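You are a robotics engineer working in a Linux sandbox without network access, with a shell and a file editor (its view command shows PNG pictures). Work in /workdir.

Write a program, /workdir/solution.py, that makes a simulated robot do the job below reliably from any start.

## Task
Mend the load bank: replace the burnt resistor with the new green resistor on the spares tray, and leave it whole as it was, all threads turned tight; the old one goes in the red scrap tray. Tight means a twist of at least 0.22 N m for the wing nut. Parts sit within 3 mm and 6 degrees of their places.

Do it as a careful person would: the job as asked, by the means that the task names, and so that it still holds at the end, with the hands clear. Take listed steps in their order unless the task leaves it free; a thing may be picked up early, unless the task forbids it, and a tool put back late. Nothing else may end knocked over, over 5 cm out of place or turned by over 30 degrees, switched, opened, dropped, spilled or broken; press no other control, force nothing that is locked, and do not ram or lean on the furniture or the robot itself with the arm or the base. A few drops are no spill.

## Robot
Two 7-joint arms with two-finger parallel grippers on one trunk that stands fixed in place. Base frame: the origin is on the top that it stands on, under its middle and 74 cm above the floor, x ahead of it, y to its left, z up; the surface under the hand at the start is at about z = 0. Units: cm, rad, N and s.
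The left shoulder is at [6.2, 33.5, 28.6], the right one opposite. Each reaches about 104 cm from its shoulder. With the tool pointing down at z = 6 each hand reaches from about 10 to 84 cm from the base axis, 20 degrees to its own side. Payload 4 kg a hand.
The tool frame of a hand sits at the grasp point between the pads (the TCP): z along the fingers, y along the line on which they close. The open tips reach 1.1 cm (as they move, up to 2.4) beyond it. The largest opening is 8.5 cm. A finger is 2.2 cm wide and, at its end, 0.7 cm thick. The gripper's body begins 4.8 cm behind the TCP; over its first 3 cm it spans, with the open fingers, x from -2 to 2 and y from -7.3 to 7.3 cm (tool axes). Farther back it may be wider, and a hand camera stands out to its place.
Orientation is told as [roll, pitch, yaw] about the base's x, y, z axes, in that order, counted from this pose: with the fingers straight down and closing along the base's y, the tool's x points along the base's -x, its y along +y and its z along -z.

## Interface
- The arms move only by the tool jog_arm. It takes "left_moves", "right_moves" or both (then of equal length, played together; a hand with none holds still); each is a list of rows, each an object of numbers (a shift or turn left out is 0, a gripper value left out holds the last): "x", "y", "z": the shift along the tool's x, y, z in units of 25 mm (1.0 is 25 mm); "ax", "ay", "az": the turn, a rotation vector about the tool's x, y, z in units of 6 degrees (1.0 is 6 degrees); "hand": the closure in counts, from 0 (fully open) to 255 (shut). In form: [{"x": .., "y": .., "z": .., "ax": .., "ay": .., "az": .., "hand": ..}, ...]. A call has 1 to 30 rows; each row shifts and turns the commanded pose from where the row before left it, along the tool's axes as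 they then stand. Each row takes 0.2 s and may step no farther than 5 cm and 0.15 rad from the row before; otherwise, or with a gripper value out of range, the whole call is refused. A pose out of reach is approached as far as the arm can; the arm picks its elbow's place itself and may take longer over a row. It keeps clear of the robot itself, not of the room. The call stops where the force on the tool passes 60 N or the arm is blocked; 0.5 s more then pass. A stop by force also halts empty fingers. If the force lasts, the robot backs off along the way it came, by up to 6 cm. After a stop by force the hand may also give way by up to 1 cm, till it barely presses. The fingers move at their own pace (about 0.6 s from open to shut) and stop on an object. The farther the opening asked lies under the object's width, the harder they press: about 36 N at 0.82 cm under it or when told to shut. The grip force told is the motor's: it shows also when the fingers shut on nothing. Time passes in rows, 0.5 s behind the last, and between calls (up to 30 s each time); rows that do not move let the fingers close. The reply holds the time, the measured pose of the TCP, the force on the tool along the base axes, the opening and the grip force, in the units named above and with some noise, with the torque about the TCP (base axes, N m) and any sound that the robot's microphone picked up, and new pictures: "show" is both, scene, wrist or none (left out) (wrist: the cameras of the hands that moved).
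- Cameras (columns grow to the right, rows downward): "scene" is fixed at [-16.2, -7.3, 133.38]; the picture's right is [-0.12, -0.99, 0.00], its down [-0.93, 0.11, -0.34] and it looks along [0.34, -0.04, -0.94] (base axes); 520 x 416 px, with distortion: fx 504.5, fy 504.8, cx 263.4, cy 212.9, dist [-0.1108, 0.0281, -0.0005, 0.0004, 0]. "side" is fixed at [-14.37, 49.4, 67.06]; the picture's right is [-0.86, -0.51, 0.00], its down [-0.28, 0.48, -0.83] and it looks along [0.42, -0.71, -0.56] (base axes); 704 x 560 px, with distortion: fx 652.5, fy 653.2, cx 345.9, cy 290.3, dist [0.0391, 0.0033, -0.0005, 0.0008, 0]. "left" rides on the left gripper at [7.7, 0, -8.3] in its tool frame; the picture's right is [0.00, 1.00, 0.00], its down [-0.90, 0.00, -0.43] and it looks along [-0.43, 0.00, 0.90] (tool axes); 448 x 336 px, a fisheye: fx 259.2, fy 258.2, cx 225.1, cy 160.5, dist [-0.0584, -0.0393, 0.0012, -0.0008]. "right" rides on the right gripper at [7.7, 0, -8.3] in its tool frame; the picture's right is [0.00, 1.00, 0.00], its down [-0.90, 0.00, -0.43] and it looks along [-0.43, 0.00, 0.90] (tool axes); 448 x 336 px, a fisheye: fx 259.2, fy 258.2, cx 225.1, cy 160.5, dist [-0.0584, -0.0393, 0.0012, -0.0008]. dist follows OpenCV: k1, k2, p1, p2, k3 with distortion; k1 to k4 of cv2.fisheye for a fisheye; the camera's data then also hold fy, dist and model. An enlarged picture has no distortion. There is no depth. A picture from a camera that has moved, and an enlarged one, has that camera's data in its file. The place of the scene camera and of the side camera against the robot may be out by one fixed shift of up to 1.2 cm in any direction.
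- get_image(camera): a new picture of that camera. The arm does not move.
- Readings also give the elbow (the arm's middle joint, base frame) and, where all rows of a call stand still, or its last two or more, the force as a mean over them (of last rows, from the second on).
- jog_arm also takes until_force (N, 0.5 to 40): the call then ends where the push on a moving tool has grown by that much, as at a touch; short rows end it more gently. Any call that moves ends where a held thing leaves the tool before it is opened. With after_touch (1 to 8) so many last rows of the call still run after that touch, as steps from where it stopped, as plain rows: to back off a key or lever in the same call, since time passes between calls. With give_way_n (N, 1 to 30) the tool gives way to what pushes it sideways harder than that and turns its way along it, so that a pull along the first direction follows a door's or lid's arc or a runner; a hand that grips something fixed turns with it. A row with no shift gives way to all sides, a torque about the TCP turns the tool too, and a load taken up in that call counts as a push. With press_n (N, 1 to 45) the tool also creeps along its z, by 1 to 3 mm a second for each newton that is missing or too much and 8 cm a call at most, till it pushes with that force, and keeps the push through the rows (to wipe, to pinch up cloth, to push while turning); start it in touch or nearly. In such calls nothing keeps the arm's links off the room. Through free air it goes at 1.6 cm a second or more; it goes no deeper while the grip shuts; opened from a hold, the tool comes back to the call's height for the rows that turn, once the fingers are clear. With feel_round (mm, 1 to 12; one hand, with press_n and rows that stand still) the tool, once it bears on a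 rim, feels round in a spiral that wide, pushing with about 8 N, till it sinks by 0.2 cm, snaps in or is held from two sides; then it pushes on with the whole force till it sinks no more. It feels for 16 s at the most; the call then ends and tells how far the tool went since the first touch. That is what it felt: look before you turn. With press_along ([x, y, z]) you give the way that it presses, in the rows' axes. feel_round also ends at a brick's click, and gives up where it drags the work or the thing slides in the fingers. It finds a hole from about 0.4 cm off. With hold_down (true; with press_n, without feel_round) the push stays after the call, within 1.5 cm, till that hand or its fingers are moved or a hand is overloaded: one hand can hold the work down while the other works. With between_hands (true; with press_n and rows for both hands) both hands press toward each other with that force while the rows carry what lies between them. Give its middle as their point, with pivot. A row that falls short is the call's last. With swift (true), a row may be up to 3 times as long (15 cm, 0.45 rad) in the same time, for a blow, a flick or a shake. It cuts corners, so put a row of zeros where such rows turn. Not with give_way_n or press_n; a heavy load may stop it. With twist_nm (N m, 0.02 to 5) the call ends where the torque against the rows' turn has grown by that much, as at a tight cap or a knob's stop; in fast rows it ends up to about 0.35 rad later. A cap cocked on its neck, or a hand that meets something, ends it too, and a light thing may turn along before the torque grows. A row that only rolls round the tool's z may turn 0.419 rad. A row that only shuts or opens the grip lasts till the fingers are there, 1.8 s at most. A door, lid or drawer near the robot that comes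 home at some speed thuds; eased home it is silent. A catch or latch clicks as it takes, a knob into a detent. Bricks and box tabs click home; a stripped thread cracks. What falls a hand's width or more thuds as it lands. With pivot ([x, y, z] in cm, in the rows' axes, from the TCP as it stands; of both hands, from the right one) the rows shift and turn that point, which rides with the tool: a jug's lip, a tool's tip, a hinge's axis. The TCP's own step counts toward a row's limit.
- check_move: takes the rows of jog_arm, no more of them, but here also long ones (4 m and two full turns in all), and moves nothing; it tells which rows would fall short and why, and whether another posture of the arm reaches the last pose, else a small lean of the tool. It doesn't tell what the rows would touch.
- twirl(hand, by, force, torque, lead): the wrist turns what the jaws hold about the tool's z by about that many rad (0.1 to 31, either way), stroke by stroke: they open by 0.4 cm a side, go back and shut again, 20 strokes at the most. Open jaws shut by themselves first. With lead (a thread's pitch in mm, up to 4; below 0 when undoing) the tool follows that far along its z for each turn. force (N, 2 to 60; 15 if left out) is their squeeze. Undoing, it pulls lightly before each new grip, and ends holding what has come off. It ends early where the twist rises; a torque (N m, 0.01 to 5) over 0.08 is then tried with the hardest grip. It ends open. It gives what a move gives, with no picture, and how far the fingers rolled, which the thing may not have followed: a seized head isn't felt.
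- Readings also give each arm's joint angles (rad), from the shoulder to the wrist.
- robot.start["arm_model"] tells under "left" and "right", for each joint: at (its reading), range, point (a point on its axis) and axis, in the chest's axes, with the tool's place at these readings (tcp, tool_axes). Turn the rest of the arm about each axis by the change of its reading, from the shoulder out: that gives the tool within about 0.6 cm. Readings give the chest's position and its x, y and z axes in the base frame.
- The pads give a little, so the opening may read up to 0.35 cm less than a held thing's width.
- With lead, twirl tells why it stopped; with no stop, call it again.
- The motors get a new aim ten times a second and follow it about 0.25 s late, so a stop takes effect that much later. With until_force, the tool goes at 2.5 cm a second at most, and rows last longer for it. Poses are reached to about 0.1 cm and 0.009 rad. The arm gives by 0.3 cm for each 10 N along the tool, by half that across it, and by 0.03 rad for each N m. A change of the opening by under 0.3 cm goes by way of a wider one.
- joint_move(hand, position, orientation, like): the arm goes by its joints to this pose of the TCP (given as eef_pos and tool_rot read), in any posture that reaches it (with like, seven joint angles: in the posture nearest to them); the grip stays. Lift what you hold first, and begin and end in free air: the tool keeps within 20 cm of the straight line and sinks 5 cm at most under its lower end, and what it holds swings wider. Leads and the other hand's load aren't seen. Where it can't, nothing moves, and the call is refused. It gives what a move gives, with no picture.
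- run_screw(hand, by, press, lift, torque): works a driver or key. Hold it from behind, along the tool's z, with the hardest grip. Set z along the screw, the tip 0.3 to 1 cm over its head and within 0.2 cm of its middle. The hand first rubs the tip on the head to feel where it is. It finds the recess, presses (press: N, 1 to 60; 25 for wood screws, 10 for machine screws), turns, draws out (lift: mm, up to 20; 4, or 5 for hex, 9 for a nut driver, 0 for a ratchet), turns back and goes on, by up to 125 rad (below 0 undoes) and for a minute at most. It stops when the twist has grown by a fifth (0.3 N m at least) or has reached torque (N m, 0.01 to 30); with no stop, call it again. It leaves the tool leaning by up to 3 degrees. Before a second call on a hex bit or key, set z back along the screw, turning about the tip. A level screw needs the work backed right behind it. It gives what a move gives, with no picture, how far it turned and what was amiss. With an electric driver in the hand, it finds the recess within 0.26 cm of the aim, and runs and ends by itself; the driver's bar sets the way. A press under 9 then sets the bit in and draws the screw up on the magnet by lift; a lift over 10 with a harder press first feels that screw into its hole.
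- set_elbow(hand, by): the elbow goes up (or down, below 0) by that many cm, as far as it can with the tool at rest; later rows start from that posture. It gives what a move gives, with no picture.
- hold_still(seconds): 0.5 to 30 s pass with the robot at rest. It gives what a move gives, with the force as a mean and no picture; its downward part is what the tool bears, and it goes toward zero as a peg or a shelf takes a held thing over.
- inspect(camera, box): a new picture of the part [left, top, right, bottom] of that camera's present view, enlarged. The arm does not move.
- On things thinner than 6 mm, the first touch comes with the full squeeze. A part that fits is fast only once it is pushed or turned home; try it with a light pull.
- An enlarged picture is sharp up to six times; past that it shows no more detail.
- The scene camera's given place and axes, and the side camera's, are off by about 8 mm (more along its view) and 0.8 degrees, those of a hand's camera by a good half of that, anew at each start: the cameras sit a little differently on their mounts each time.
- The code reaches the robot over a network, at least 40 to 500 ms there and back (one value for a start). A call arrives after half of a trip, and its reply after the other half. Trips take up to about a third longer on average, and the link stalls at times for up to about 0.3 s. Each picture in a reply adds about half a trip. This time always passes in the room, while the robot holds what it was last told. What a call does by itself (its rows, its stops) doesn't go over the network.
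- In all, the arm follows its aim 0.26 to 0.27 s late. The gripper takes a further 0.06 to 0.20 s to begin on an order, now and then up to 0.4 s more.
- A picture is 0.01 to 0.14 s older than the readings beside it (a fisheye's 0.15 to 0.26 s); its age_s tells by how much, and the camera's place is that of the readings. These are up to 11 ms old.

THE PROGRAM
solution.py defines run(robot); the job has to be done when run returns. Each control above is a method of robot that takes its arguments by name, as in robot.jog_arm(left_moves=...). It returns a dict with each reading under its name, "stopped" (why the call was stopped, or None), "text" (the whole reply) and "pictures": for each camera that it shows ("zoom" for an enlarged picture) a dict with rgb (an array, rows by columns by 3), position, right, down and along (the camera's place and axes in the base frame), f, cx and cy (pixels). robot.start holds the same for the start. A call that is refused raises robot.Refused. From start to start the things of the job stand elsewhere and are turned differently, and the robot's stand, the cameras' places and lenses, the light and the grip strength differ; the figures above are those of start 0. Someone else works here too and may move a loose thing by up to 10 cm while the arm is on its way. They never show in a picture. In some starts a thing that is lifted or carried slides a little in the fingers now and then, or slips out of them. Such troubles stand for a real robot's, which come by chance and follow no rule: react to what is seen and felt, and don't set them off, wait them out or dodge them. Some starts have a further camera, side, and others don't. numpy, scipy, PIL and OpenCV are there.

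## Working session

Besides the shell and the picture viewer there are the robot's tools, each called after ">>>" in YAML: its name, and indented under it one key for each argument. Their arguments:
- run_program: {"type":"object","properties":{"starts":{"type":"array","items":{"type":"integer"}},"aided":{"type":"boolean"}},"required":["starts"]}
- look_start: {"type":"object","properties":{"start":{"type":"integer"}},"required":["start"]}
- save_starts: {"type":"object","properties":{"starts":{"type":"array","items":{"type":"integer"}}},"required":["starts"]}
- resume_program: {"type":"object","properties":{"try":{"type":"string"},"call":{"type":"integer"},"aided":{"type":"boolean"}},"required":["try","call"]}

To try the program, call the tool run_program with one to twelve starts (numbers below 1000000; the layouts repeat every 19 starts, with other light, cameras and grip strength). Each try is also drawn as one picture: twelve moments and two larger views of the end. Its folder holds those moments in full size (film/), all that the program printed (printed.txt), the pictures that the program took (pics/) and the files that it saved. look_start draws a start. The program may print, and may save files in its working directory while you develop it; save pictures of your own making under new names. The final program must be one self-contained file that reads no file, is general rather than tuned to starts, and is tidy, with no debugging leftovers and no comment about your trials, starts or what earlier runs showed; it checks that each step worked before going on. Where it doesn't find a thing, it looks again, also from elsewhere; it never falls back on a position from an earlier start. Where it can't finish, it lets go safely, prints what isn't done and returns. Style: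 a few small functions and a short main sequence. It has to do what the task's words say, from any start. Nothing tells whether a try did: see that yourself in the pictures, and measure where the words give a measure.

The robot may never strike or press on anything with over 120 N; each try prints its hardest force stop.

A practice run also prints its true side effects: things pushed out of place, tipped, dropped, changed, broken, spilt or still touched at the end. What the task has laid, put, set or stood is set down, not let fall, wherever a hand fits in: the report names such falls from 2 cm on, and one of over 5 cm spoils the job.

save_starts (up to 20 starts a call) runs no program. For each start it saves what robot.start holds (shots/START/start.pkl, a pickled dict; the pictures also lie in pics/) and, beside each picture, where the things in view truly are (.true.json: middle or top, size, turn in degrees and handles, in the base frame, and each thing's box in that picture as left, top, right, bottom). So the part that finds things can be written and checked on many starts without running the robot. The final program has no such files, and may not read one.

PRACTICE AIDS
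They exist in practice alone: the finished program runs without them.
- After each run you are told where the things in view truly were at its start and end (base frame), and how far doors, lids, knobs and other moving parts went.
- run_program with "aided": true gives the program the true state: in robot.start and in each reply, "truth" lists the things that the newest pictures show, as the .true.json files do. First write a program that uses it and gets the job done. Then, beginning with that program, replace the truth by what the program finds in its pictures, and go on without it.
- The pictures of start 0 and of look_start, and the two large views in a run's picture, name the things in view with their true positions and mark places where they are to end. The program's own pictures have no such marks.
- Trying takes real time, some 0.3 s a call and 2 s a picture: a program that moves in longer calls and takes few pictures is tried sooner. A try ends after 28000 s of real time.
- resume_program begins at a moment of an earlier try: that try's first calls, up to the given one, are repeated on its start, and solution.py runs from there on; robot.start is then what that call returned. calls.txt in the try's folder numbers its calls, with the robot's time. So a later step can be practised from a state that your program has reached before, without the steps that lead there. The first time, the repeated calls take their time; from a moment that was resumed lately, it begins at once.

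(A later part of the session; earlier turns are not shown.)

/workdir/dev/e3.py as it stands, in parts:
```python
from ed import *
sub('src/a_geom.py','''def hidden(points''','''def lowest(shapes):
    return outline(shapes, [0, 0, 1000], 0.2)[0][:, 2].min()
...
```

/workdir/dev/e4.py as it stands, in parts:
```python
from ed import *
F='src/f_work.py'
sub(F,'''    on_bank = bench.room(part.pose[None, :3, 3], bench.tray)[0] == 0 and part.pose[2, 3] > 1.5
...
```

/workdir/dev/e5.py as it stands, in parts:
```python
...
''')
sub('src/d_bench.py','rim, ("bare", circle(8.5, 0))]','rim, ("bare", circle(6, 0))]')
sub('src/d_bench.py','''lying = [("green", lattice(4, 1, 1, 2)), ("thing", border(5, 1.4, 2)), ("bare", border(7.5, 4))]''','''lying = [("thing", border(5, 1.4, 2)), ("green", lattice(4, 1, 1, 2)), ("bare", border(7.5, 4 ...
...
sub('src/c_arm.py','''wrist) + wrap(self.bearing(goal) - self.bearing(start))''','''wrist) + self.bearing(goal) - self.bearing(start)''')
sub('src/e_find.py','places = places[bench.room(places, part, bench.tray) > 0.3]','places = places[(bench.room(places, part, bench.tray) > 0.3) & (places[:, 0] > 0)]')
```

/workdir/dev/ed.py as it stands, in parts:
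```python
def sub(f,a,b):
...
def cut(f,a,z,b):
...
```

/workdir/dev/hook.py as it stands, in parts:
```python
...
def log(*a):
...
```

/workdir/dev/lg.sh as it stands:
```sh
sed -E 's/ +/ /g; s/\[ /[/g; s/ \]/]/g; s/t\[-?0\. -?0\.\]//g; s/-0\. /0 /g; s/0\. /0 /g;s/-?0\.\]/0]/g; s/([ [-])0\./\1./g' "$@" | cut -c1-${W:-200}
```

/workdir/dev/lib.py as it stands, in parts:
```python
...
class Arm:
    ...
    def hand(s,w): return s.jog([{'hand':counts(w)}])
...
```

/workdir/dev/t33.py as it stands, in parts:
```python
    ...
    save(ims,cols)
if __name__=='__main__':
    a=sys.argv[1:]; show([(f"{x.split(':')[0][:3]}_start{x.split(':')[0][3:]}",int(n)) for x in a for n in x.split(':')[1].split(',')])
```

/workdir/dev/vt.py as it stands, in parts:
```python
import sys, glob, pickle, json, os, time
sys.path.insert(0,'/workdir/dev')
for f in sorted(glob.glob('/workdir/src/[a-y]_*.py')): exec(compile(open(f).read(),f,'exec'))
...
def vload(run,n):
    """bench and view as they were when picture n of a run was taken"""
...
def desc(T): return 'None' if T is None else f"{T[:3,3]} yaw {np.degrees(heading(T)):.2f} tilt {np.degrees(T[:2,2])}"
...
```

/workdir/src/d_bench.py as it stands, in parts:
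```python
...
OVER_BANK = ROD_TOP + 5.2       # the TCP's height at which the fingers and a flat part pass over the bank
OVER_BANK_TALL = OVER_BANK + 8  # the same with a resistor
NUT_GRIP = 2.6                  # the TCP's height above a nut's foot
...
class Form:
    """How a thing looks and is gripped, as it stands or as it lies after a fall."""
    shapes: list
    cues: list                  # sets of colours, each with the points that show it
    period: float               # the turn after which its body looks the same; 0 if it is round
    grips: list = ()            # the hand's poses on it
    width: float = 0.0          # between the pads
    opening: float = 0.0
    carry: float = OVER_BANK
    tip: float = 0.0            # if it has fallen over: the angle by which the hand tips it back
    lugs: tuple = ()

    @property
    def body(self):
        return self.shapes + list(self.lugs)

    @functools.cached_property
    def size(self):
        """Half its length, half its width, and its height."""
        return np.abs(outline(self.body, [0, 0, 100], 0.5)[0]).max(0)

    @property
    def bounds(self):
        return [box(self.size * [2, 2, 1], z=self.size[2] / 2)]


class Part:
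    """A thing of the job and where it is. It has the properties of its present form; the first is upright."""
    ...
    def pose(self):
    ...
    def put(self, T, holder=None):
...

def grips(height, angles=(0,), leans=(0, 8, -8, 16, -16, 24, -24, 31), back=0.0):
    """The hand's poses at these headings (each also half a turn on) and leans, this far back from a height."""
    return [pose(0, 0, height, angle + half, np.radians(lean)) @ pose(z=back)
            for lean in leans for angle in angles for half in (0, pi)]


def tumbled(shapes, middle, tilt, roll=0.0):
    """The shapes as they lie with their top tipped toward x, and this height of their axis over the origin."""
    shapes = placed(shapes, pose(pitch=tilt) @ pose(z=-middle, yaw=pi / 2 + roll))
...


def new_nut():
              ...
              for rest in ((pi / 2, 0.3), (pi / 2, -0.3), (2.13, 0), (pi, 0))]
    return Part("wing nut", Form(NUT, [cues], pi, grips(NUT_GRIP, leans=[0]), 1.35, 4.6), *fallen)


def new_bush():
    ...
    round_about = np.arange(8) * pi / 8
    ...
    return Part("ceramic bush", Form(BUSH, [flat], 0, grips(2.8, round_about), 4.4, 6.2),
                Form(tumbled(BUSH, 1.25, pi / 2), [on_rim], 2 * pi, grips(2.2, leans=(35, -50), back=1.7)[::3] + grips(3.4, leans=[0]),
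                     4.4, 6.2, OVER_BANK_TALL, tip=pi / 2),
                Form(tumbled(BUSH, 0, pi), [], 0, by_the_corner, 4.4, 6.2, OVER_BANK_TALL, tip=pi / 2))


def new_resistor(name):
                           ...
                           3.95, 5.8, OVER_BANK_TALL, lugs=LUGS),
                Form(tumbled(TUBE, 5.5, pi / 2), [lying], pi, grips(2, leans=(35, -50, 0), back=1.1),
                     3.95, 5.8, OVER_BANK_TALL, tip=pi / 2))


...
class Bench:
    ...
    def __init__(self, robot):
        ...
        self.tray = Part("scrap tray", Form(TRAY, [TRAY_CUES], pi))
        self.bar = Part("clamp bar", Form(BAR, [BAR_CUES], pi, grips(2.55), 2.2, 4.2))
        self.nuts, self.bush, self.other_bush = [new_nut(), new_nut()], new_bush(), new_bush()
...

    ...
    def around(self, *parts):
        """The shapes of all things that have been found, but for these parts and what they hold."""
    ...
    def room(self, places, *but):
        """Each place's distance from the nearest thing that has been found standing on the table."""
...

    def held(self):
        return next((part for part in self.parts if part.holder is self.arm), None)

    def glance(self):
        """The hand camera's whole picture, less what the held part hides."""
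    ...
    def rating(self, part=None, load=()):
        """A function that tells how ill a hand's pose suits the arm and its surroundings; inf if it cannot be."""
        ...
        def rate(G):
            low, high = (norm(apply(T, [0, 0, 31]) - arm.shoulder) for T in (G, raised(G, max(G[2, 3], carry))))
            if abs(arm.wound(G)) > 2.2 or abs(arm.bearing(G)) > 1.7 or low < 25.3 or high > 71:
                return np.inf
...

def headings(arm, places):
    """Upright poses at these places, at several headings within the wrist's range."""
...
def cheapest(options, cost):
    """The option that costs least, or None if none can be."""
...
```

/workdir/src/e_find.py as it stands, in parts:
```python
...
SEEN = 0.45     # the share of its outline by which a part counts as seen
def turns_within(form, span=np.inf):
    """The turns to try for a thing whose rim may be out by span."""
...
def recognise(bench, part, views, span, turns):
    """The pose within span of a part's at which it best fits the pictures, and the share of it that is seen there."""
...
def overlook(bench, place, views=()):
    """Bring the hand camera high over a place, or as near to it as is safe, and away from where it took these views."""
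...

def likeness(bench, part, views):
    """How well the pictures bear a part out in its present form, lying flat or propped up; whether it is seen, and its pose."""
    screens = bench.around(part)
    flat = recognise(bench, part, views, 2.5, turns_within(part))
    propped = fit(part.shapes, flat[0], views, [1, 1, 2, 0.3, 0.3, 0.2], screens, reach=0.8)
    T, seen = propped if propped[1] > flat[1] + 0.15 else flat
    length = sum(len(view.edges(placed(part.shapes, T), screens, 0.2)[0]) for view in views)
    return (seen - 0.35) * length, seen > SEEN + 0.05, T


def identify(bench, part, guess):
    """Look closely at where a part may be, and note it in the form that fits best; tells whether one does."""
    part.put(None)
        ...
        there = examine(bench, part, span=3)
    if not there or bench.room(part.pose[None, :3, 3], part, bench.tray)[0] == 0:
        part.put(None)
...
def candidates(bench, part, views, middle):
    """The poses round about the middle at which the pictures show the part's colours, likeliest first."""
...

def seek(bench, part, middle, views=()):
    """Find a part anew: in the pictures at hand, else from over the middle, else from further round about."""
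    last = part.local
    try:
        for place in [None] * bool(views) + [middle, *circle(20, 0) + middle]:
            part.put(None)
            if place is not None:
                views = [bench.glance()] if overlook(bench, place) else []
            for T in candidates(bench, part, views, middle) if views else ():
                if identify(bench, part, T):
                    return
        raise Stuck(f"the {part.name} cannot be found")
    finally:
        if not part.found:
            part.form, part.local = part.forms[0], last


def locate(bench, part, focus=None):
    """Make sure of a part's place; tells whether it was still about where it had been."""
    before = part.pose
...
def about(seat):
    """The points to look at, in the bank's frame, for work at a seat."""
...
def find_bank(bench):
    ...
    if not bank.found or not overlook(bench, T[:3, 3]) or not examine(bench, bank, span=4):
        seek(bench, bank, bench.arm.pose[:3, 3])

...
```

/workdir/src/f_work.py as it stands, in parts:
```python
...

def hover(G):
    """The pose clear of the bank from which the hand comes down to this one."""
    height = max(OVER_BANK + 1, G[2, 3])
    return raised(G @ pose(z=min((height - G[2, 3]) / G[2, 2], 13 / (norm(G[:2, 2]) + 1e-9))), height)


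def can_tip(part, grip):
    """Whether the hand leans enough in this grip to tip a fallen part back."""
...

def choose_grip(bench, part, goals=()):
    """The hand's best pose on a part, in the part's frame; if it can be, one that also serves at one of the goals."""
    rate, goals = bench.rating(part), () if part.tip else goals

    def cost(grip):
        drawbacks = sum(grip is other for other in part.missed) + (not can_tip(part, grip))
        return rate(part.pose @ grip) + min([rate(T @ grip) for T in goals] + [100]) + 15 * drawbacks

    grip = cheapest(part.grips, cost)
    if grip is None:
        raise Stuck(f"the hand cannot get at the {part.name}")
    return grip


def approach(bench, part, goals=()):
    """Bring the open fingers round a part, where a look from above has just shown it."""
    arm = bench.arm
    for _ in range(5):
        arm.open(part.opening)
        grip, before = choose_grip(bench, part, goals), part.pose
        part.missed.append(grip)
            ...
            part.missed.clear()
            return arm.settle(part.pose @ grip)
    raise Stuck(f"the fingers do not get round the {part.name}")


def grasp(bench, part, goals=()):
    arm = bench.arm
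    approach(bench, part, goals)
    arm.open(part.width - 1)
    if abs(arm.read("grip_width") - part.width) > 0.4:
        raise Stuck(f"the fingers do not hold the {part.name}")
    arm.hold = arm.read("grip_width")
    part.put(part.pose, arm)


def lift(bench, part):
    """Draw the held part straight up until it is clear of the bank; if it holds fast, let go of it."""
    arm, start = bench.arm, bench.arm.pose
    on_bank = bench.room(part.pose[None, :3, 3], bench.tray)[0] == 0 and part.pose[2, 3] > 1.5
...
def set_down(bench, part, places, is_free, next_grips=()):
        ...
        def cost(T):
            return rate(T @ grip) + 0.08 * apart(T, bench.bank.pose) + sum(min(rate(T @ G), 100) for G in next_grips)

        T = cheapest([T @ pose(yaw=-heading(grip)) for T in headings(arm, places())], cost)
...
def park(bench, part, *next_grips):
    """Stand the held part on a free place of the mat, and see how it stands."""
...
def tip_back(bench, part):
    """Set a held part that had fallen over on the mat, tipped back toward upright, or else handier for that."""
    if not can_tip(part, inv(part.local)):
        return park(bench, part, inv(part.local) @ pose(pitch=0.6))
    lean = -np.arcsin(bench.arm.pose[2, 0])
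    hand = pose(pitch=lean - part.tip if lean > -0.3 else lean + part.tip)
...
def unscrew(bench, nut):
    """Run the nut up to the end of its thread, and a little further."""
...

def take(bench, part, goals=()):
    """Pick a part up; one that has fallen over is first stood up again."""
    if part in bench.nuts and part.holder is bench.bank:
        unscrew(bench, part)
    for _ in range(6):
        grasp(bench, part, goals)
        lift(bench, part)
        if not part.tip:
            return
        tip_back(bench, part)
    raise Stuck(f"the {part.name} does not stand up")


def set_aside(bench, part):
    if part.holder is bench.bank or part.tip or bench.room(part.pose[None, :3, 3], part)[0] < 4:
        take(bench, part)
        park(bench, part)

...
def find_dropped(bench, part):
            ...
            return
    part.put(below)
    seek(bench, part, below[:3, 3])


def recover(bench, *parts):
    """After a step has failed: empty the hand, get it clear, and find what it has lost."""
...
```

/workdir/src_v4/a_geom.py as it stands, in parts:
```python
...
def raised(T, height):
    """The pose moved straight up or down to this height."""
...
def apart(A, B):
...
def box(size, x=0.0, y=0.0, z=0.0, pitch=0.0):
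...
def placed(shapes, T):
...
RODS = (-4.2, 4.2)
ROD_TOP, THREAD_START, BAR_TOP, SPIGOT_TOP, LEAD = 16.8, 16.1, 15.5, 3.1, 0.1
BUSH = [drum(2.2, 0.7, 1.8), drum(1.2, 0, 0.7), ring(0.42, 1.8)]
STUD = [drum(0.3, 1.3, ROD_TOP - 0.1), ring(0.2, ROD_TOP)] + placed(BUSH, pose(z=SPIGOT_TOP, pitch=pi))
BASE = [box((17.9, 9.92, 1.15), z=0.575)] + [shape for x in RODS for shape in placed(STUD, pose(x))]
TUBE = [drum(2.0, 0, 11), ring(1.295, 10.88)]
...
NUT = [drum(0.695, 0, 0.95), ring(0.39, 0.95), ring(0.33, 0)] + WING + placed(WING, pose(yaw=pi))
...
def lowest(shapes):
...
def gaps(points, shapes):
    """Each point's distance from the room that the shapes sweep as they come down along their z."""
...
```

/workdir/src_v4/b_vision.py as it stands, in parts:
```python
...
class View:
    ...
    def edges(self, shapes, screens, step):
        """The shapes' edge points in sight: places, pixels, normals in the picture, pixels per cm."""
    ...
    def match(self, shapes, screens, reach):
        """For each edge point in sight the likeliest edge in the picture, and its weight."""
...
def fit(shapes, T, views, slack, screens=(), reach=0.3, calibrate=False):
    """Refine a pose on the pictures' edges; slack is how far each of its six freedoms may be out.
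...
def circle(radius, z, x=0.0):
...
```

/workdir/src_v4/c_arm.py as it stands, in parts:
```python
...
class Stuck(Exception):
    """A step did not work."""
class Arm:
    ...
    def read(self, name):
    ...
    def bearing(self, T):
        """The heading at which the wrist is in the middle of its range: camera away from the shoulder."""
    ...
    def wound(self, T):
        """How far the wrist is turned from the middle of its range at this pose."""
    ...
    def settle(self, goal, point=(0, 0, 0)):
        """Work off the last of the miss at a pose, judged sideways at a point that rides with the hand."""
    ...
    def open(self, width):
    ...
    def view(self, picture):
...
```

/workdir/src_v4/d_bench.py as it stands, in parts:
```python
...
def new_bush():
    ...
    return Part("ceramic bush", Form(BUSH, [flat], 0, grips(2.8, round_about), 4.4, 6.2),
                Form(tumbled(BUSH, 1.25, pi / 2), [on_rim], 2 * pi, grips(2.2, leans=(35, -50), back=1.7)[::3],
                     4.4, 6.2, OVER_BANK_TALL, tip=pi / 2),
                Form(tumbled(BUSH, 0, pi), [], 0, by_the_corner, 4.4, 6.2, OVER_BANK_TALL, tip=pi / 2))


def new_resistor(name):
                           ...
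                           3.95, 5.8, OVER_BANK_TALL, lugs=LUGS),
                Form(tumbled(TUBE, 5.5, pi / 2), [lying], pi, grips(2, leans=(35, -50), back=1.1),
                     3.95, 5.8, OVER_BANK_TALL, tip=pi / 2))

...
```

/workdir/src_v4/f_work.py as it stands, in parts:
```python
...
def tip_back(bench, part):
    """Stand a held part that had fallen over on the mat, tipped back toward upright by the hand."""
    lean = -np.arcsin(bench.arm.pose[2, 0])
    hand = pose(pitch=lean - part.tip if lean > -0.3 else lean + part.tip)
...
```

```bash
cd /workdir; cat > dev/gl.sh <<'E'
grep -E "DROPPED|CYCLE|STUCK|> tip_back|= identify|^END|Trace" $1/log.txt | awk '/DROPPED|CYCLE|STUCK/{s=1} s' | sed -E 's/ load bank .*//; s/ d cpu/ cpu/; s/ceramic bush|ceramic b/bush/g; s/new resistor|new resis/tube/g; s/clamp bar/bar/g; s/wing nut/nut/g; s/the part slipped out of the fingers.*/slip/; s/ cpu .*//' | grep -v ": slip" | awk '{k=$0; sub(/^[0-9.]+ /,"",k); if(k!=p) print; p=k}' | W=${W:-170} bash dev/lg.sh
E
for s in 100 102; do echo "=== $s"; bash dev/gl.sh runs/022_start$s; done
```

```text
=== 100
DROPPED bush A [34.15 -18.08 6.01] y74.0 t[-.5 -.4] [([34.0, -17.8, .9], -61.0, 180)]
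537.5 = identify bush -> True form 0 at [33.96 -17.76 0] y0.0  d 
562.5 STUCK in grasp bush: the fingers do not hold the bush bush [33.3, -22.8, .9] y-60.0 t180
590.1 = identify bush -> True form 0 at [33.17 -22.78 0] y0.0  d 
CYCLE bush A OK 159 [([13.1, -13.5, .9], -13.0, 180)]
DROPPED nut C [24.22 -10.9 22.04] y60.5 t[.2 .1] [([13.0, 7.4, .9], 80.0, 0), ([24.2, -11.2, 2.2], 61.0, 0)]
681.9 = identify nut -> False
1480.2 STUCK in seek nut: the nut cannot be found nut [24.2, -11.2, 2.2] y61.0 t0
1501.1 STUCK in choose_grip nut: the hand cannot get at the nut nut [24.2, -11.2, 2.2] y61.0 t0
CYCLE nut C FAIL 866 [([13.0, 7.4, .9], 80.0, 0), ([24.2, -11.2, 2.2], 61.0, 0)]
DROPPED tube B [27.81 -20.78 29.94] y59.0 t[.1 .4] [([36.8, -30.2, 1.6], 22.0, 90)]
1547.6 = identify tube -> True form 1 at [36.21 -30.39 0] y-68.0  d 
1580.7 > tip_back tube
1621.7 = identify tube -> True form 0 at [12.89 -1.97 0] y-46.3  d 
CYCLE tube B OK 164 [([29.1, -21.3, 5.5], -62.0, 0)]
DROPPED bar A [37.07 .01 20.24] y138.7 t[-.5 .3] [([37.1, .0, .5], -41.0, 0)]
1726.1 = identify bar -> True form 0 at [37.01 .04 0] y-41.4  d 
CYCLE bar A OK 105 [([11.6, 19.5, .5], -142.0, 0)]
DROPPED bush A [16.04 -10.61 14.95] y108.9 t[-3.7 7.2] [([20.7, -7.8, 1.6], -150.0, 20)]
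1826.5 = identify bush -> True form 2 at [20.83 -7.68 .87] y-.4 t[-17.9 -8.] d 
1832.2 STUCK in choose_grip bush: the hand cannot get at the bush bush [20.7, -7.8, 1.6] y-150.0 t20
CYCLE bush A FAIL 62 [([20.7, -7.8, 1.6], -150.0, 20)]
DROPPED nut B [21.38 -4.18 22.08] y72.9 t[-.2 -.1] [([16.5, 2.5, .9], 66.0, 0), ([24.2, -11.2, 2.2], 61.0, 0)]
1882.3 = identify nut -> True form 0 at [16.42 2.55 0] y66.4  d 
1905.0 STUCK in choose_grip nut: the hand cannot get at the nut nut [16.5, 2.5, .9] y66.0 t0
CYCLE nut B FAIL 71 [([16.5, 2.5, .9], 66.0, 0), ([24.2, -11.2, 2.2], 61.0, 0)]
DROPPED tube A [12.99 2.89 28.63] y31.5 t[-.5 -.7] [([12.5, 2.5, 5.5], -57.0, 0)]
1959.4 = identify tube -> True form 0 at [12.99 2.95 0] y-147.1  d 
CYCLE tube A OK 90 [([33.1, 8.5, 5.5], -34.0, 0)]
DROPPED bar B [16.32 8.89 22.07] y57.8 t[-.2 0] [([7.8, 24.4, .5], -152.0, 0)]
2045.9 = identify bar -> False
2448.7 STUCK in seek bar: the bar cannot be found bar [7.8, 24.4, .5] y-152.0 t0
2456.1 STUCK in choose_grip bar: the hand cannot get at the bar bar [7.8, 24.4, .5] y-152.0 t0
CYCLE bar B FAIL 456 [([7.8, 24.4, .5], -152.0, 0)]
END 2463.0 real 3741
=== 102
DROPPED nut A [24.97 -2.98 15.73] y57.5 t[.4 -.3] []
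544.1 = identify nut -> True form 0 at [24.94 -3.1 0] y56.3  d 
CYCLE nut A OK 125 []
DROPPED tube A [23.64 -20.94 27.12] y33.9 t[6.5 4.6] []
671.2 = identify tube -> False
795.8 = identify tube -> True form 1 at [45.57 -.85 -.81] y-89.3 t[-3.5 8.4] d 
820.0 STUCK in grasp tube: the arm does not reach [44. 13. 23.] 
870.6 = identify tube -> False
1388.7 = identify tube -> True form 1 at [19.58 -17.88 0] y-67.1  d 
1398.6 STUCK in choose_grip tube: the hand cannot get at the tube 
CYCLE tube A FAIL 784 []
1421.7 STUCK in grasp bush: the fingers do not hold the bush bush [37.6, 4.3, .9] y-45.0 t180
1447.6 = identify bush -> True form 0 at [37.63 4.42 0] y0.0  d 
1495.5 = identify bush -> True form 0 at [37.51 4.41 0] y0.0  d 
DROPPED bush B [17.31 -18.02 22.17] y133.9 t[0 -.2] [([32.3, -13.6, .9], 166.0, 0)]
1547.8 = identify bush -> True form 2 at [32.36 -13.56 0] y0.0  d 
1588.0 STUCK in choose_grip bush: the hand cannot get at the bush bush [32.3, -13.6, .9] y166.0 t0
CYCLE bush B FAIL 187 [([32.3, -13.6, .9], 166.0, 0)]
1671.3 STUCK in grasp bar: the fingers do not get round the bar bar [35.4, -14.8, .5] y-103.0 t0
CYCLE bar A FAIL 316 [([35.4, -14.8, .5], -103.0, 0)]
1957.6 = identify nut -> True form 2 at [11.19 11.42 .09] y1.8 t[2.8 -31.7] d 
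1996.5 STUCK in grasp nut: the arm does not reach [13. -3. 23.] nut [10.7, 11.0, .7] y-89.0 t90
2016.2 STUCK in grasp nut: the arm does not reach [11. 10 2.] nut [10.7, 11.0, .7] y-89.0 t90
CYCLE nut A FAIL 121 [([30.9, -8.9, .9], -137.0, 0), ([10.7, 11.0, .7], -89.0, 90)]
DROPPED nut A [29.41 -4.42 17.08] y43.2 t[.7 -.9] [([29.5, -4.7, .9], -115.0, 0), ([10.7, 11.0, .7], -89.0, 90)]
2126.6 = identify nut -> True form 0 at [29.51 -4.67 0] y64.7  d 
CYCLE nut A OK 142 [([32.4, -25.5, .9], -119.0, 0), ([10.7, 11.0, .7], -89.0, 90)]
DROPPED nut B [20.23 -15.07 21.95] y112.9 t[.1 .2] [([24.2, -18.8, .9], -89.0, 0), ([10.7, 11.0, .7], -89.0, 90)]
2236.3 = identify nut -> False
2265.9 = identify nut -> True form 2 at [11.19 11.43 .08] y1.6 t[2.6 -30] d 
2382.8 STUCK in grasp nut: the fingers do not get round the nut nut [10.7, 11.0, .7] y-89.0 t90
CYCLE nut B FAIL 378 [([24.2, -18.8, .9], -89.0, 0), ([10.7, 11.0, .7], -89.0, 90)]
END 2577.5 real 3512
```

```bash
cd /workdir && for s in 107 108 110 114; do echo "=== $s"; bash dev/gl.sh runs/022_start$s; done
```

```text
=== 107
DROPPED nut B [53.61 -57.34 22.03] y5.5 t[.3 -.2] [([50.5, -69.1, .9], 95.0, 0), ([59.2, -48.8, .9], 165.0, 0)]
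555.3 = identify nut -> True form 0 at [59.19 -48.76 .02] y165.4 t[.4 -.4] d 
CYCLE nut B OK 112 [([50.5, -69.1, .9], 95.0, 0), ([56.6, -45.0, .9], 166.0, 0)]
DROPPED bush B [62.39 -53.79 21.96] y-62.1 t[-.2 0] [([64.3, -52.3, .9], .0, 180)]
669.8 = identify bush -> True form 0 at [64.29 -52.35 0] y0.0  d 
CYCLE bush B OK 96 [([64.0, -48.1, .9], -36.0, 180)]
DROPPED bar A [36.98 -61.47 20.32] y-42.2 t[.1 .7] [([36.9, -61.7, .5], -41.0, 0)]
779.2 = identify bar -> True form 0 at [36.89 -61.74 0] y-41.4  d 
CYCLE bar A OK 108 [([34.0, -57.1, .5], -40.0, 0)]
DROPPED tube A [57.94 -71.94 25.74] y-37.1 t[-12.9 9.2] [([66.4, -68.5, 1.6], 131.0, 90)]
876.3 = identify tube -> True form 1 at [66.03 -68.03 0] y40.8  d 
909.5 > tip_back tube
954.0 = identify tube -> True form 0 at [33.85 -44.46 0] y166.5  d 
CYCLE tube A OK 180 [([43.9, -49.5, 5.5], 82.0, 180)]
DROPPED nut A [53.46 -75.13 8.68] y-41.2 t[-.2 0] [([50.5, -69.1, .9], 95.0, 0), ([53.5, -75.0, .9], 138.0, 0)]
1067.8 = identify nut -> True form 0 at [53.51 -74.97 0] y-41.8  d 
CYCLE nut A OK 125 [([50.5, -69.1, .9], 95.0, 0), ([55.1, -49.6, .9], 162.0, 0)]
DROPPED bush A [57.94 -40.58 7.09] y-8.3 t[-.1 .7] [([58.0, -40.5, .9], -27.0, 180)]
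1189.7 = identify bush -> True form 0 at [58.02 -40.47 0] y0.0  d 
CYCLE bush A OK 105 [([44.5, -70.5, .9], -3.0, 180)]
DROPPED bar B [42.97 -58.86 22.01] y5.9 t[-.2 -.1] [([38.3, -58.2, 1.2], -22.0, 6)]
1284.6 = identify bar -> True form 0 at [38.37 -58.19 .66] y-21.8 t[-6.7 -1.] d 
CYCLE bar B OK 109 [([62.5, -75.1, .5], -37.0, 0)]
DROPPED tube A [36.99 -51.15 14.86] y-30.3 t[-.2 -.2] [([36.5, -50.7, 5.5], 60.0, 180)]
1399.1 = identify tube -> True form 0 at [37.15 -51.01 0] y150.2  d 
CYCLE tube A OK 105 [([60.4, -43.4, 5.5], 79.0, 180)]
END 1460.7 real 2206
=== 108
DROPPED bar A [35.7 17.91 10.54] y106.0 t[.1 -.5] []
574.1 = identify bar -> True form 0 at [35.37 17.75 0] y-73.9  d 
CYCLE bar A OK 122 []
DROPPED bush A [9.91 7.52 6.49] y38.2 t[-.3 -.7] [([9.9, 7.9, .9], 173.0, 180)]
696.9 = identify bush -> True form 0 at [9.91 7.96 0] y0.0  d 
CYCLE bush A OK 124 []
DROPPED tube A [23.61 -10.34 26.84] y51.5 t[.3 -.1] []
808.9 = identify tube -> True form 0 at [23.4 -10.46 0] y12.9  d 
CYCLE tube A OK 110 []
DROPPED nut A [29.54 -21.06 14.71] y26.9 t[-.3 -.1] []
928.2 = identify nut -> True form 0 at [29.71 -20.86 0] y27.3  d 
CYCLE nut A OK 132 []
DROPPED bar B [15.25 6.09 22.19] y63.2 t[-.1 -.3] []
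1043.4 = identify bar -> False
1198.2 STUCK in seek bar: the arm does not reach [15. 26. 33.] 
1201.5 STUCK in choose_grip bar: the hand cannot get at the bar 
CYCLE bar B FAIL 210 []
DROPPED bush A [8.49 18.08 20.4] y41.4 t[-.8 .9] [([13.2, 12.4, .9], -102.0, 0)]
1263.1 = identify bush -> True form 2 at [13.23 12.59 0] y0.0  d 
1289.5 STUCK in grasp bush: the arm does not reach [0 18. 23.] bush [13.2, 12.4, .9] y-102.0 t0
CYCLE bush A FAIL 116 [([13.2, 12.4, .9], -102.0, 0)]
DROPPED tube A [12.99 -10.88 18.33] y73.3 t[-.5 -.8] [([13.2, -11.1, 5.5], 23.0, 0)]
1392.5 = identify tube -> True form 0 at [12.98 -10.3 0] y-67.7  d 
CYCLE tube A OK 118 [([17.6, -12.7, 5.5], 2.0, 0)]
DROPPED nut A [35.55 13.48 16.34] y57.6 t[.4 -.2] [([29.5, -6.0, .9], -131.0, 0), ([35.6, 13.7, .9], -121.0, 0)]
1510.3 = identify nut -> True form 0 at [35.57 13.83 0] y58.7  d 
CYCLE nut A OK 130 [([29.5, -6.0, .9], -131.0, 0), ([35.5, -7.6, .9], -47.0, 0)]
END 1586.4 real 2270
=== 110
DROPPED tube B [13.97 -13.34 30.03] y67.8 t[-.1 -.3] []
518.4 = identify tube -> True form 1 at [29.71 -20.01 0] y-54.0  d 
563.5 > tip_back tube
610.7 = identify tube -> True form 0 at [34.89 -4.53 0] y30.2  d 
CYCLE tube B OK 177 []
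DROPPED bush A [31.07 -16.71 18.69] y-12.4 t[-.3 -1.1] [([34.7, -5.9, .9], 133.0, 0)]
710.3 = identify bush -> True form 2 at [34.76 -5.83 0] y0.0  d 
734.7 > tip_back bush
785.0 = identify bush -> True form 1 at [35.79 -3.35 0] y-87.1  d 
808.9 > tip_back bush
849.0 = identify bush -> True form 0 at [35.7 5.03 0] y0.0  d 
871.9 STUCK in grasp bush: the fingers do not hold the bush bush [29.8, -3.1, .9] y-129.0 t180
895.8 = identify bush -> True form 0 at [29.86 -3.02 0] y0.0  d 
CYCLE bush A OK 290 []
947.2 STUCK in choose_grip nut: the hand cannot get at the nut 
CYCLE nut A FAIL 9 []
DROPPED bar B [9.17 -5.65 21.91] y18.5 t[-.1 .2] []
1004.3 = identify bar -> True form 0 at [14.93 -24.97 0] y-13.8  d 
1010.5 STUCK in choose_grip bar: the hand cannot get at the bar 
CYCLE bar B FAIL 55 []
DROPPED tube A [26.48 -13.28 17.39] y43.9 t[0 .2] []
1062.8 = identify tube -> True form 0 at [26.49 -13.5 0] y0.6  d 
CYCLE tube A OK 94 []
DROPPED bush A [29.34 -2.96 15.01] y100.1 t[-.1 8.4] [([19.2, -2.1, 1.1], -125.0, 165)]
1165.0 = identify bush -> True form 0 at [19.1 -2.11 .37] y0.2 t[14.3 1.9] d 
CYCLE bush A OK 98 []
1211.2 STUCK in choose_grip nut: the hand cannot get at the nut 
CYCLE nut B FAIL 9 []
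DROPPED tube B [13.96 -12.74 29.96] y58.0 t[-.2 -.2] []
CYCLE tube B OK 71 []
END 1303.3 real 1983
=== 114
DROPPED bush A [11.35 5.88 16.01] y36.7 t[.4 -.4] [([7.6, 10.1, .9], 145.0, 0)]
522.5 = identify bush -> True form 2 at [7.65 9.92 .13] y-2.1 t[3.2 7.6] d 
547.6 STUCK in grasp bush: the arm does not reach [-4. 17. 23.] bush [7.6, 10.1, .9] y145.0 t0
569.4 STUCK in grasp bush: the arm does not reach [-1. 21. 23.] bush [7.6, 10.1, .9] y145.0 t0
586.3 STUCK in grasp bush: the arm does not reach [-4. 17. 23.] bush [7.6, 10.1, .9] y145.0 t0
CYCLE bush A FAIL 113 [([7.6, 10.1, .9], 145.0, 0)]
DROPPED tube B [15.8 -36.66 30.06] y-12.4 t[17.1 -3.5] [([14.1, -49.1, 1.6], 9.0, 90)]
633.3 = identify tube -> True form 1 at [14.82 -49.06 0] y-80.6  d 
665.2 > tip_back tube
709.2 = identify tube -> True form 0 at [34.82 3.07 0] y-46.5  d 
CYCLE tube B OK 172 [([14.0, -13.9, 5.5], -39.0, 0)]
766.1 STUCK in choose_grip nut: the hand cannot get at the nut nut [17.5, -7.5, .9] y112.0 t0
CYCLE nut A FAIL 11 [([27.9, .0, .9], 102.0, 0), ([17.5, -7.5, .9], 112.0, 0)]
DROPPED bar B [24.65 -15.86 22.05] y87.7 t[0 .1] [([19.7, -7.9, 1.3], -39.0, 7)]
818.6 = identify bar -> True form 0 at [19.75 -7.93 .86] y-38.7 t[-6.5 3.4] d 
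823.9 STUCK in choose_grip bar: the hand cannot get at the bar bar [19.7, -7.9, 1.3] y-39.0 t7
CYCLE bar B FAIL 50 [([19.7, -7.9, 1.3], -39.0, 7)]
DROPPED tube A [27.98 -30.01 13.45] y-38.3 t[6.7 -4.3] [([33.2, -41.8, 1.6], -19.0, 90)]
888.1 = identify tube -> True form 1 at [32.76 -41.67 0] y71.5  d 
916.8 > tip_back tube
972.5 = identify tube -> True form 0 at [29.54 -35.06 0] y141.5  d 
CYCLE tube A OK 192 [([21.4, 2.6, 5.5], -39.0, 0)]
1027.9 STUCK in choose_grip nut: the hand cannot get at the nut nut [27.9, .0, .9] y102.0 t0
CYCLE nut B FAIL 12 [([27.9, .0, .9], 102.0, 0), ([15.4, -8.5, .9], -132.0, 0)]
DROPPED tube A [29.36 4.57 18.16] y57.7 t[-.7 .4] [([29.2, 4.2, 5.5], -46.0, 0)]
1088.7 = identify tube -> True form 0 at [29.8 4.66 0] y-136.6  d 
CYCLE tube A OK 97 [([11.6, -9.8, 5.5], 16.0, 0)]
DROPPED tube B [19.03 -16.57 30.01] y90.9 t[-.1 -.1] [([11.9, -9.8, 5.5], 24.0, 0)]
1175.4 = identify tube -> False
1220.2 = identify tube -> True form 0 at [11.66 -9.2 0] y-66.3  d 
CYCLE tube B OK 132 [([28.7, -44.9, 5.5], -102.0, 0)]
END 1278.1 real 1946
```

```bash
cd /workdir && cat > dev/t36.py <<'E'
import re,glob,sys
# per identify: best flat / propped share of each form
for f in sorted(glob.glob(f'/workdir/runs/{sys.argv[1]}_start*/log.txt')):
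    flat=[];out=[];lug=0
    for l in open(f):
        m=re.match(r'\s+fit v(\d+) (\w+) n(\d+) seen ([\d.]+)',l)
        if m and m[2]=='recognise': flat.append(float(m[4]))
        elif m and m[2]=='likeness': v=m[1]; fl=flat[-3:-1] if (len(flat)>=3 and not out and tube) else flat[-2:]; out.append(f"{max(fl):.2f}/{m[4]}".replace('0.','.')); flat=[]
        elif '> seek' in l: tube='resistor' in l; flat=[]
        elif '= identify' in l:
            if out: print(f.split('start')[1][:3],'v'+v,re.sub(r'\s+',' ',l.split('identify')[1].split(' d ')[0].split('cpu')[0]).replace('t[0. 0.]','').replace('t[-0. 0.]','')[:75],' '.join(out))
            out=[];flat=[]
E
python3 dev/t36.py 022 | grep -v "resistor -> True form 0" | sed 's/ceramic //; s/new resistor/tube/; s/wing //; s/clamp //; s/-> //' | awk '!/False/ || n[$1 $3]++<7'
```

```text
100 v46  bush True form 0 at [ 33.96 -17.76 0. ] y0.0  .82/.82 .18/.20 .27/.60
100 v51  bush True form 0 at [ 33.17 -22.78 0. ] y0.0  .81/.85 .21/.29 .27/.19
100 v59  nut False  .47/.51 .33/.34 .41/.40 .29/.33 .37/.39
100 v61  nut False  .26/.24 .28/.24 .33/.28 .26/.27 .33/.35
100 v63  nut False  .27/.36 .39/.38 .42/.30 .33/.34 .33/.37
100 v66  nut False  .42/.49 .40/.47 .35/.47 .30/.39 .40/.39
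100 v68  nut False  .55/.37 .30/.33 .33/.37 .34/.36 .41/.60
100 v70  nut False  .31/.35 .38/.27 .33/.36 .26/.28 .45/.47
100 v73  nut False  .24/.31 .27/.19 .36/.35 .22/.22 .28/.24
100 v123  tube True form 1 at [ 36.21 -30.39 0. ] y-68.0  .21/.33 .88/.84
100 v139  bar True form 0 at [37.01 0.04 0. ] y-41.4  .77/.85
100 v149  bush True form 2 at [20.83 -7.68 0.87] y-0.4 t[-17.9 -8. ] .56/.85 .23/.21 .38/.74
100 v153  nut True form 0 at [16.42 2.55 0. ] y66.4  .76/.53 .22/.25 .27/.24 .23/.26 .42/.55
100 v167  bar False  .38/.48
100 v169  bar False  .32/.38
100 v171  bar False  .43/.41
100 v174  bar False  .35/.48
100 v176  bar False  .34/.47
100 v178  bar False  .40/.52
100 v181  bar False  .46/.52
102 v46  nut True form 0 at [24.94 -3.1 0. ] y56.3  .75/.76 .28/.29 .28/.24 .27/.27 .50/.54
102 v56  tube False  .26/.30 .43/.49
102 v58  tube False  .18/.28 .33/.33
102 v60  tube False  .28/.40 .69/.73
102 v62  tube False  .16/.22 .41/.47
102 v65  tube False  .27/.25 .27/.32
102 v67  tube False  .33/.37 .39/.38
102 v69  tube True form 1 at [45.57 -0.85 -0.81] y-89.3 t[-3.5 8.4] .39/.45 .34/.51
102 v74  tube False  .18/.20 .36/.42
102 v134  tube True form 1 at [ 19.58 -17.88 0. ] y-67.1  .27/.28 .53/.48
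102 v139  bush True form 0 at [37.63 4.42 0. ] y0.0  .74/.75 .19/.17 .30/.54
102 v143  bush True form 0 at [37.51 4.41 0. ] y0.0  .79/.80 .18/.21 .27/.57
102 v147  bush True form 2 at [ 32.36 -13.56 0. ] y0.0  .44/.74 .22/.23 .65/.75
102 v172  nut True form 2 at [11.19 11.42 0.09] y1.8 t[ 2.8 -31.7] .28/.30 .64/.66 .44/.66 .35/.57 .28/.27
102 v184  nut True form 0 at [29.51 -4.67 0. ] y64.7  .71/.73 .29/.24 .19/.25 .27/.35 .40/.55
102 v192  nut False  .19/.21 .28/.18 .34/.29 .22/.28 .26/.22
102 v194  nut True form 2 at [11.19 11.43 0.08] y1.6 t[ 2.6 -30. ] .30/.32 .65/.64 .45/.65 .38/.50 .25/.26
107 v44  nut True form 0 at [ 59.19 -48.76 0.02] y165.4 t[ 0.4 -0.4] .45/.72 .26/.24 .29/.29 .27/.38 .45/.51
107 v52  bush True form 0 at [ 64.29 -52.35 0. ] y0.0  .82/.84 .19/.16 .28/.62
107 v62  bar True form 0 at [ 36.89 -61.74 0. ] y-41.4  .80/.83
107 v72  tube True form 1 at [ 66.03 -68.03 0. ] y40.8  .25/.34 .83/.80
107 v88  nut True form 0 at [ 53.51 -74.97 0. ] y-41.8  .73/.70 .32/.28 .27/.31 .29/.41 .49/.53
107 v98  bush True form 0 at [ 58.02 -40.47 0. ] y0.0  .88/.87 .30/.29 .33/.63
107 v106  bar True form 0 at [ 38.37 -58.19 0.66] y-21.8 t[-6.7 -1. ] .58/.95
108 v46  bar True form 0 at [35.37 17.75 0. ] y-73.9  .63/.69
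108 v56  bush True form 0 at [9.91 7.96 0. ] y0.0  .78/.78 .21/.14 .27/.55
108 v76  nut True form 0 at [ 29.71 -20.86 0. ] y27.3  .70/.74 .27/.28 .33/.33 .35/.37 .33/.42
108 v84  bar False  .35/.48
108 v86  bar False  .46/.44
108 v88  bar False  .22/.32
108 v91  bar False  .39/.41
108 v93  bar False  .31/.34
108 v95  bar False  .21/.38
108 v98  bar False  .32/.50
108 v108  bush True form 2 at [13.23 12.59 0. ] y0.0  .51/.70 .41/.44 .62/.68
108 v126  nut True form 0 at [35.57 13.83 0. ] y58.7  .71/.48 .21/.27 .23/.27 .30/.45 .41/.44
110 v44  tube True form 1 at [ 29.71 -20.01 0. ] y-54.0  .22/.26 .71/.76
110 v60  bush True form 2 at [34.76 -5.83 0. ] y0.0  .52/.69 .19/.17 .68/.72
110 v66  bush True form 1 at [35.79 -3.35 0. ] y-87.1  .23/.22 .77/.73 .26/.22
110 v72  bush True form 0 at [35.7 5.03 0. ] y0.0  .74/.79 .20/.60 .31/.58
110 v77  bush True form 0 at [29.86 -3.02 0. ] y0.0  .81/.85 .27/.20 .28/.61
110 v85  bar True form 0 at [ 14.93 -24.97 0. ] y-13.8  .93/.84
110 v101  bush True form 0 at [19.1 -2.11 0.37] y0.2 t[14.3 1.9] .57/.85 .27/.26 .27/.49
114 v46  bush True form 2 at [7.65 9.92 0.13] y-2.1 t[3.2 7.6] .50/.82 .20/.28 .62/.82
114 v50  tube True form 1 at [ 14.82 -49.06 0. ] y-80.6  .21/.30 .83/.85
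114 v64  bar True form 0 at [19.75 -7.93 0.86] y-38.7 t[-6.5 3.4] .66/.86
114 v71  tube True form 1 at [ 32.76 -41.67 0. ] y71.5  .26/.40 .82/.89
114 v95  tube False  .45/.58 .28/.36
114 v97  tube False  .26/.31 .40/.38
114 v99  tube False  .23/.23 .41/.47
```

```bash
cd /workdir && cat > /tmp/e2.py <<'E'
import sys; sys.path.insert(0,'/workdir/dev')
from ed import *
f='src/d_bench.py'
sub(f,'''    lugs: tuple = ()
''','''    lugs: tuple = ()
    makeshift: list = ()        # grips that only serve to move it to a handier place
''')
cut(f,'def grips(','def tumbled(','''def grips(height, angles=(0,), leans=(0, 8, -8, 16, -16, 24, -24, 31), back=0.0, along=(0,)):
    """The hand's poses at these headings (each also half a turn on) and leans, this far back from a height."""
    return [pose(x, 0, height, angle + half, np.radians(lean)) @ pose(z=back)
            for x in along for lean in leans for angle in angles for half in (0, pi)]


''')
sub(f,'''    return Part("wing nut", Form(NUT, [cues], pi, grips(NUT_GRIP, leans=[0]), 1.35, 4.6), *fallen)''',
'''    upright = Form(NUT, [cues], pi, grips(NUT_GRIP, leans=[0]), 1.35, 4.6, makeshift=grips(1.4, [pi / 2], back=1.5))
    return Part("wing nut", upright, *fallen)''')
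sub(f,'''grips(2.2, leans=(35, -50), back=1.7)[::3] + grips(3.4, leans=[0]),
                     4.4, 6.2, OVER_BANK_TALL, tip=pi / 2),
                Form(tumbled(BUSH, 0, pi), [], 0, by_the_corner, 4.4, 6.2, OVER_BANK_TALL, tip=pi / 2))''',
'''grips(2.2, leans=(35, -50), back=1.7)[::3],
                     4.4, 6.2, OVER_BANK_TALL, tip=pi / 2, makeshift=grips(3.4, leans=[0])),
                Form(tumbled(BUSH, 0, pi), [], 0, by_the_corner, 4.4, 6.2, OVER_BANK_TALL, tip=pi / 2,
                     makeshift=grips(2.3, round_about, [0])))''')
sub(f,'''grips(2, leans=(35, -50, 0), back=1.1),
                     3.95, 5.8, OVER_BANK_TALL, tip=pi / 2))''','''grips(2, leans=(35, -50), back=1.1),
                     3.95, 5.8, OVER_BANK_TALL, tip=pi / 2, makeshift=grips(2, back=1.1, along=(0, -2.5, 2.5))))''')
sub(f,'''grips(2.55), 2.2, 4.2))''','''grips(2.55), 2.2, 4.2, makeshift=grips(2.55, along=(-4, 4))))''')
sub(f,'''            if abs(arm.wound(G)) > 2.2 or abs(arm.bearing(G)) > 1.7 or low < 25.3 or high > 71:''',
'''            behind = max(abs(arm.bearing(T)) for T in (G, hover(G) @ pose(z=31))) > 1.7
            if abs(arm.wound(G)) > 2.2 or behind or low < 25.3 or high > 71:''')
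sub('src/f_work.py','''def hover(G):
    """The pose clear of the bank from which the hand comes down to this one."""
    height = max(OVER_BANK + 1, G[2, 3])
    return raised(G @ pose(z=min((height - G[2, 3]) / G[2, 2], 13 / (norm(G[:2, 2]) + 1e-9))), height)


''','')
sub(f,'''def headings(arm, places):''','''def hover(G):
    """The pose clear of the bank from which the hand comes down to this one."""
    height = max(OVER_BANK + 1, G[2, 3])
    return raised(G @ pose(z=min((height - G[2, 3]) / G[2, 2], 13 / (norm(G[:2, 2]) + 1e-9))), height)


def headings(arm, places):''')
sub(f,'''    def held(self):''','''    def cramped(self, T):
        """How much (from 0) a place lacks of open mat round it, and of distance from the trunk."""
        return 1 - (norm(self.mat - T[:3, 3], axis=1) < 11).sum() / 170 + max(22 - T[0, 3], 0) / 40

    def held(self):''')
f='src/f_work.py'
cut(f,'def can_tip(','def approach(','''def choose_grip(bench, part, goals=()):
    """The hand's best pose on a part, in the part's frame; if it can be, one that also serves at one of the goals."""
    rate, goals = bench.rating(part), () if part.tip else goals

    def cost(grip):
        like_missed = sum(max((grip * other)[:3, :3].sum() - 2, 0) for other in part.missed)
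        further = 110 if is_makeshift(part, grip) else min([rate(T @ grip) for T in goals] + [100])
        return rate(part.pose @ grip) + 15 * like_missed + further

    grip = cheapest([*part.grips, *(() if part.holder else part.makeshift)], cost)
    if grip is None:
        raise Stuck(f"the hand cannot get at the {part.name}")
    return grip


def is_makeshift(part, grip):
    return any(grip is other for other in part.makeshift)


''')
sub(f,'''    """Bring the open fingers round a part, where a look from above has just shown it."""''','''    """Bring the open fingers round a part, where a look from above has just shown it; returns the grip."""''')
sub(f,'''            return arm.settle(part.pose @ grip)
''','''            arm.settle(part.pose @ grip)
            return grip
''')
cut(f,'def grasp(','def lift(','''def grasp(bench, part, goals=()):
    """Take hold of a part; tells whether by one of its proper grips."""
    arm = bench.arm
    proper = not is_makeshift(part, approach(bench, part, goals))
    arm.open(part.width - 1)
    if not -0.4 < arm.read("grip_width") - part.width < (0.4 if proper else 2.5):
        raise Stuck(f"the fingers do not hold the {part.name}")
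    arm.hold = arm.read("grip_width")
    part.put(part.pose, arm)
    return proper


''')
sub(f,'''            return rate(T @ grip) + 0.08 * apart(T, bench.bank.pose) + sum(min(rate(T @ G), 100) for G in next_grips)
''','''            later = min([rate(T @ G) for G in next_grips] + [100])
            return rate(T @ grip) + later + 0.08 * apart(T, bench.bank.pose) + 8 * bench.cramped(T)
''')
sub(f,'''    """Set a held part that had fallen over on the mat, tipped back toward upright, or else handier for that."""
    if not can_tip(part, inv(part.local)):
        return park(bench, part, inv(part.local) @ pose(pitch=0.6))
''','''    """Stand a held part that had fallen over on the mat, tipped back toward upright by the hand."""
''')
cut(f,'def take(','def set_aside(','''def take(bench, part, goals=()):
    """Pick a part up; one that lies awkwardly is first moved, one that has fallen over is stood up again."""
    if part in bench.nuts and part.holder is bench.bank:
        unscrew(bench, part)
    for _ in range(6):
        proper = grasp(bench, part, goals)
        lift(bench, part)
        if not proper:
            park(bench, part, *part.grips[:2])
        elif part.tip:
            tip_back(bench, part)
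        else:
            return
    raise Stuck(f"the {part.name} does not stand up")


''')
sub(f,'''    part.put(below)
    seek(bench, part, below[:3, 3])
''','''    on_base = gaps(below[None, :3, 3], placed(bench.bank.bounds, bench.bank.pose))[0] == 0
    if not identify(bench, part, raised(below, BASE_TOP * on_base)):
        part.put(below)
        seek(bench, part, below[:3, 3])
''')
f='src/a_geom.py'
sub(f,'ROD_TOP, THREAD_START, BAR_TOP, SPIGOT_TOP, LEAD = 16.8, 16.1, 15.5, 3.1, 0.1','ROD_TOP, THREAD_START, BAR_TOP, SPIGOT_TOP, BASE_TOP, LEAD = 16.8, 16.1, 15.5, 3.1, 1.15, 0.1')
sub(f,'box((17.9, 9.92, 1.15), z=0.575)','box((17.9, 9.92, BASE_TOP), z=BASE_TOP / 2)')
f='src/e_find.py'
cut(f,'def likeness(','def identify(','''def likeness(bench, part, views):
    """How well the pictures bear a part out in its present form, flat or propped up; whether it is seen; its pose."""
    screens = bench.around(part)
    T, seen = recognise(bench, part, views, 2.5, turns_within(part))
    propped, better = fit(part.shapes, T, views, [1, 1, 2, 0.3, 0.3, 0.2], screens, reach=0.8)
    if better - 0.12 > seen and lowest(placed(part.shapes, propped)) > -0.3:
        T, seen = propped, better - 0.12
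    length = sum(len(view.edges(placed(part.shapes, T), screens, 0.2)[0]) for view in views)
    return (seen - 0.35) * length, seen > SEEN + 0.1, T


''')
sub(f,'''    if not there or bench.room(part.pose[None, :3, 3], part, bench.tray)[0] == 0:''','''    if not there or bench.room(part.pose[None, :3, 3], part, bench.tray, bench.bank)[0] == 0:''')
E
python3 /tmp/e2.py; grep -n "part.put(None)" -B3 -A3 src/e_find.py | head -60
```

```text
73-
74-def identify(bench, part, guess):
75-    """Look closely at where a part may be, and note it in the form that fits best; tells whether one does."""
76:    part.put(None)
77-    if not overlook(bench, guess[:3, 3]):
78-        return False
79-    if part.grips:
--
89-        part.put(guess)
90-        there = examine(bench, part, span=3)
91-    if not there or bench.room(part.pose[None, :3, 3], part, bench.tray, bench.bank)[0] == 0:
92:        part.put(None)
93-    return part.found
94-
95-
--
110-    last = part.local
111-    try:
112-        for place in [None] * bool(views) + [middle, *circle(20, 0) + middle]:
113:            part.put(None)
114-            if place is not None:
115-                views = [bench.glance()] if overlook(bench, place) else []
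116-            for T in candidates(bench, part, views, middle) if views else ():
```

```bash
cd /workdir && cat > /tmp/e3.py <<'E'
import sys; sys.path.insert(0,'/workdir/dev')
from ed import *
f='src/e_find.py'
cut(f,'def seek(','def locate(','''def seek(bench, part, middle, views=()):
    """Find a part anew: in the pictures at hand or right at the middle, else from over it, else from round about."""
    def guesses():
        yield from candidates(bench, part, views, middle) if views else [pose(*middle)]
        for place in [middle, *circle(20, 0) + middle]:
            if overlook(bench, place):
                yield from candidates(bench, part, [bench.glance()], middle)

    last = part.local
    part.put(None)
    try:
        if not any(identify(bench, part, T) for T in guesses()):
            raise Stuck(f"the {part.name} cannot be found")
    finally:
        if not part.found:
            part.form, part.local = part.forms[0], last


''')
sub(f,'''    part.put(None)
    if not overlook(bench, guess[:3, 3]):''','''    if not overlook(bench, guess[:3, 3]):''')
sub(f,'seek(bench, bank, bench.arm.pose[:3, 3])','seek(bench, bank, bench.arm.pose[:3, 3] * [1, 1, 0])')
f='src/f_work.py'
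cut(f,'    on_base = gaps(','def recover(','''    part.put(raised(below, BASE_TOP * (gaps(below[None, :3, 3], placed(bench.bank.bounds, bench.bank.pose))[0] == 0)))
    seek(bench, part, part.pose[:3, 3])


''')
E
python3 /tmp/e3.py; cat > dev/t37.py <<'E'
from vt import *
# re-run identify offline on saved pairs
def pair(run,n):
    b,v2=vload(run,n); _,v1=vload(run,n-1); return b,[v1,v2]
if __name__=='__main__':
  for run,n,i,guess in [('022_start102',147,5,(32.3,-13.6,0)),('022_start102',172,3,(10.7,11,0)),('022_start114',46,5,(7.6,10.1,0)),('022_start100',149,5,(20.7,-7.8,0)),('022_start107',44,3,(59.2,-48.8,0)),('022_start107',44,3,(60.2,-49.8,0)),('022_start108',108,5,(13.2,12.4,0)),('022_start102',60,9,(19.6,-17,0)),('022_start102',60,9,(19.6,-17,1.15))]:
    b,views=pair(run,n); part=b.parts[i]; part.put(pose(*guess)); out=[]
    for k,part.form in enumerate(part.forms):
        s,there,T=likeness(b,part,views); out.append((round(s),there,k,T))
    print(run,n,[o[:2] for o in out],desc(max(out,key=lambda o:o[0])[3]))
E
OMP_NUM_THREADS=1 python3 dev/t37.py
```

```text
022_start102 147 [(22, np.False_), (-36, np.False_), (97, np.True_)] [ 32.354 -13.556   0.   ] yaw 0.00 tilt [0. 0.]
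022_start102 172 [(-13, np.False_), (61, np.True_), (47, np.True_), (42, np.False_), (-28, np.False_)] [11.23  11.034  0.   ] yaw 1.20 tilt [0. 0.]
022_start114 46 [(33, np.False_), (-37, np.False_), (104, np.True_)] [7.654 9.919 0.136] yaw -2.19 tilt [3.16  7.546]
022_start100 149 [(97, np.True_), (-29, np.False_), (99, np.True_)] [20.834 -7.675  0.876] yaw -0.08 tilt [-17.878  -8.005]
022_start107 44 [(77, np.True_), (-11, np.False_), (-22, np.False_), (-14, np.False_), (25, np.False_)] [ 59.197 -48.769   0.   ] yaw -14.55 tilt [0. 0.]
022_start107 44 [(77, np.True_), (-8, np.False_), (-13, np.False_), (-14, np.False_), (24, np.False_)] [ 59.196 -48.769   0.   ] yaw -14.53 tilt [0. 0.]
022_start108 108 [(38, np.False_), (14, np.False_), (90, np.True_)] [13.226 12.592  0.   ] yaw 0.00 tilt [0. 0.]
022_start102 60 [(-4, np.False_), (117, np.True_)] [ 19.101 -16.814   0.   ] yaw -66.69 tilt [0. 0.]
022_start102 60 [(-11, np.False_), (106, np.True_)] [ 19.483 -16.766   1.15 ] yaw -66.77 tilt [0. 0.]
```

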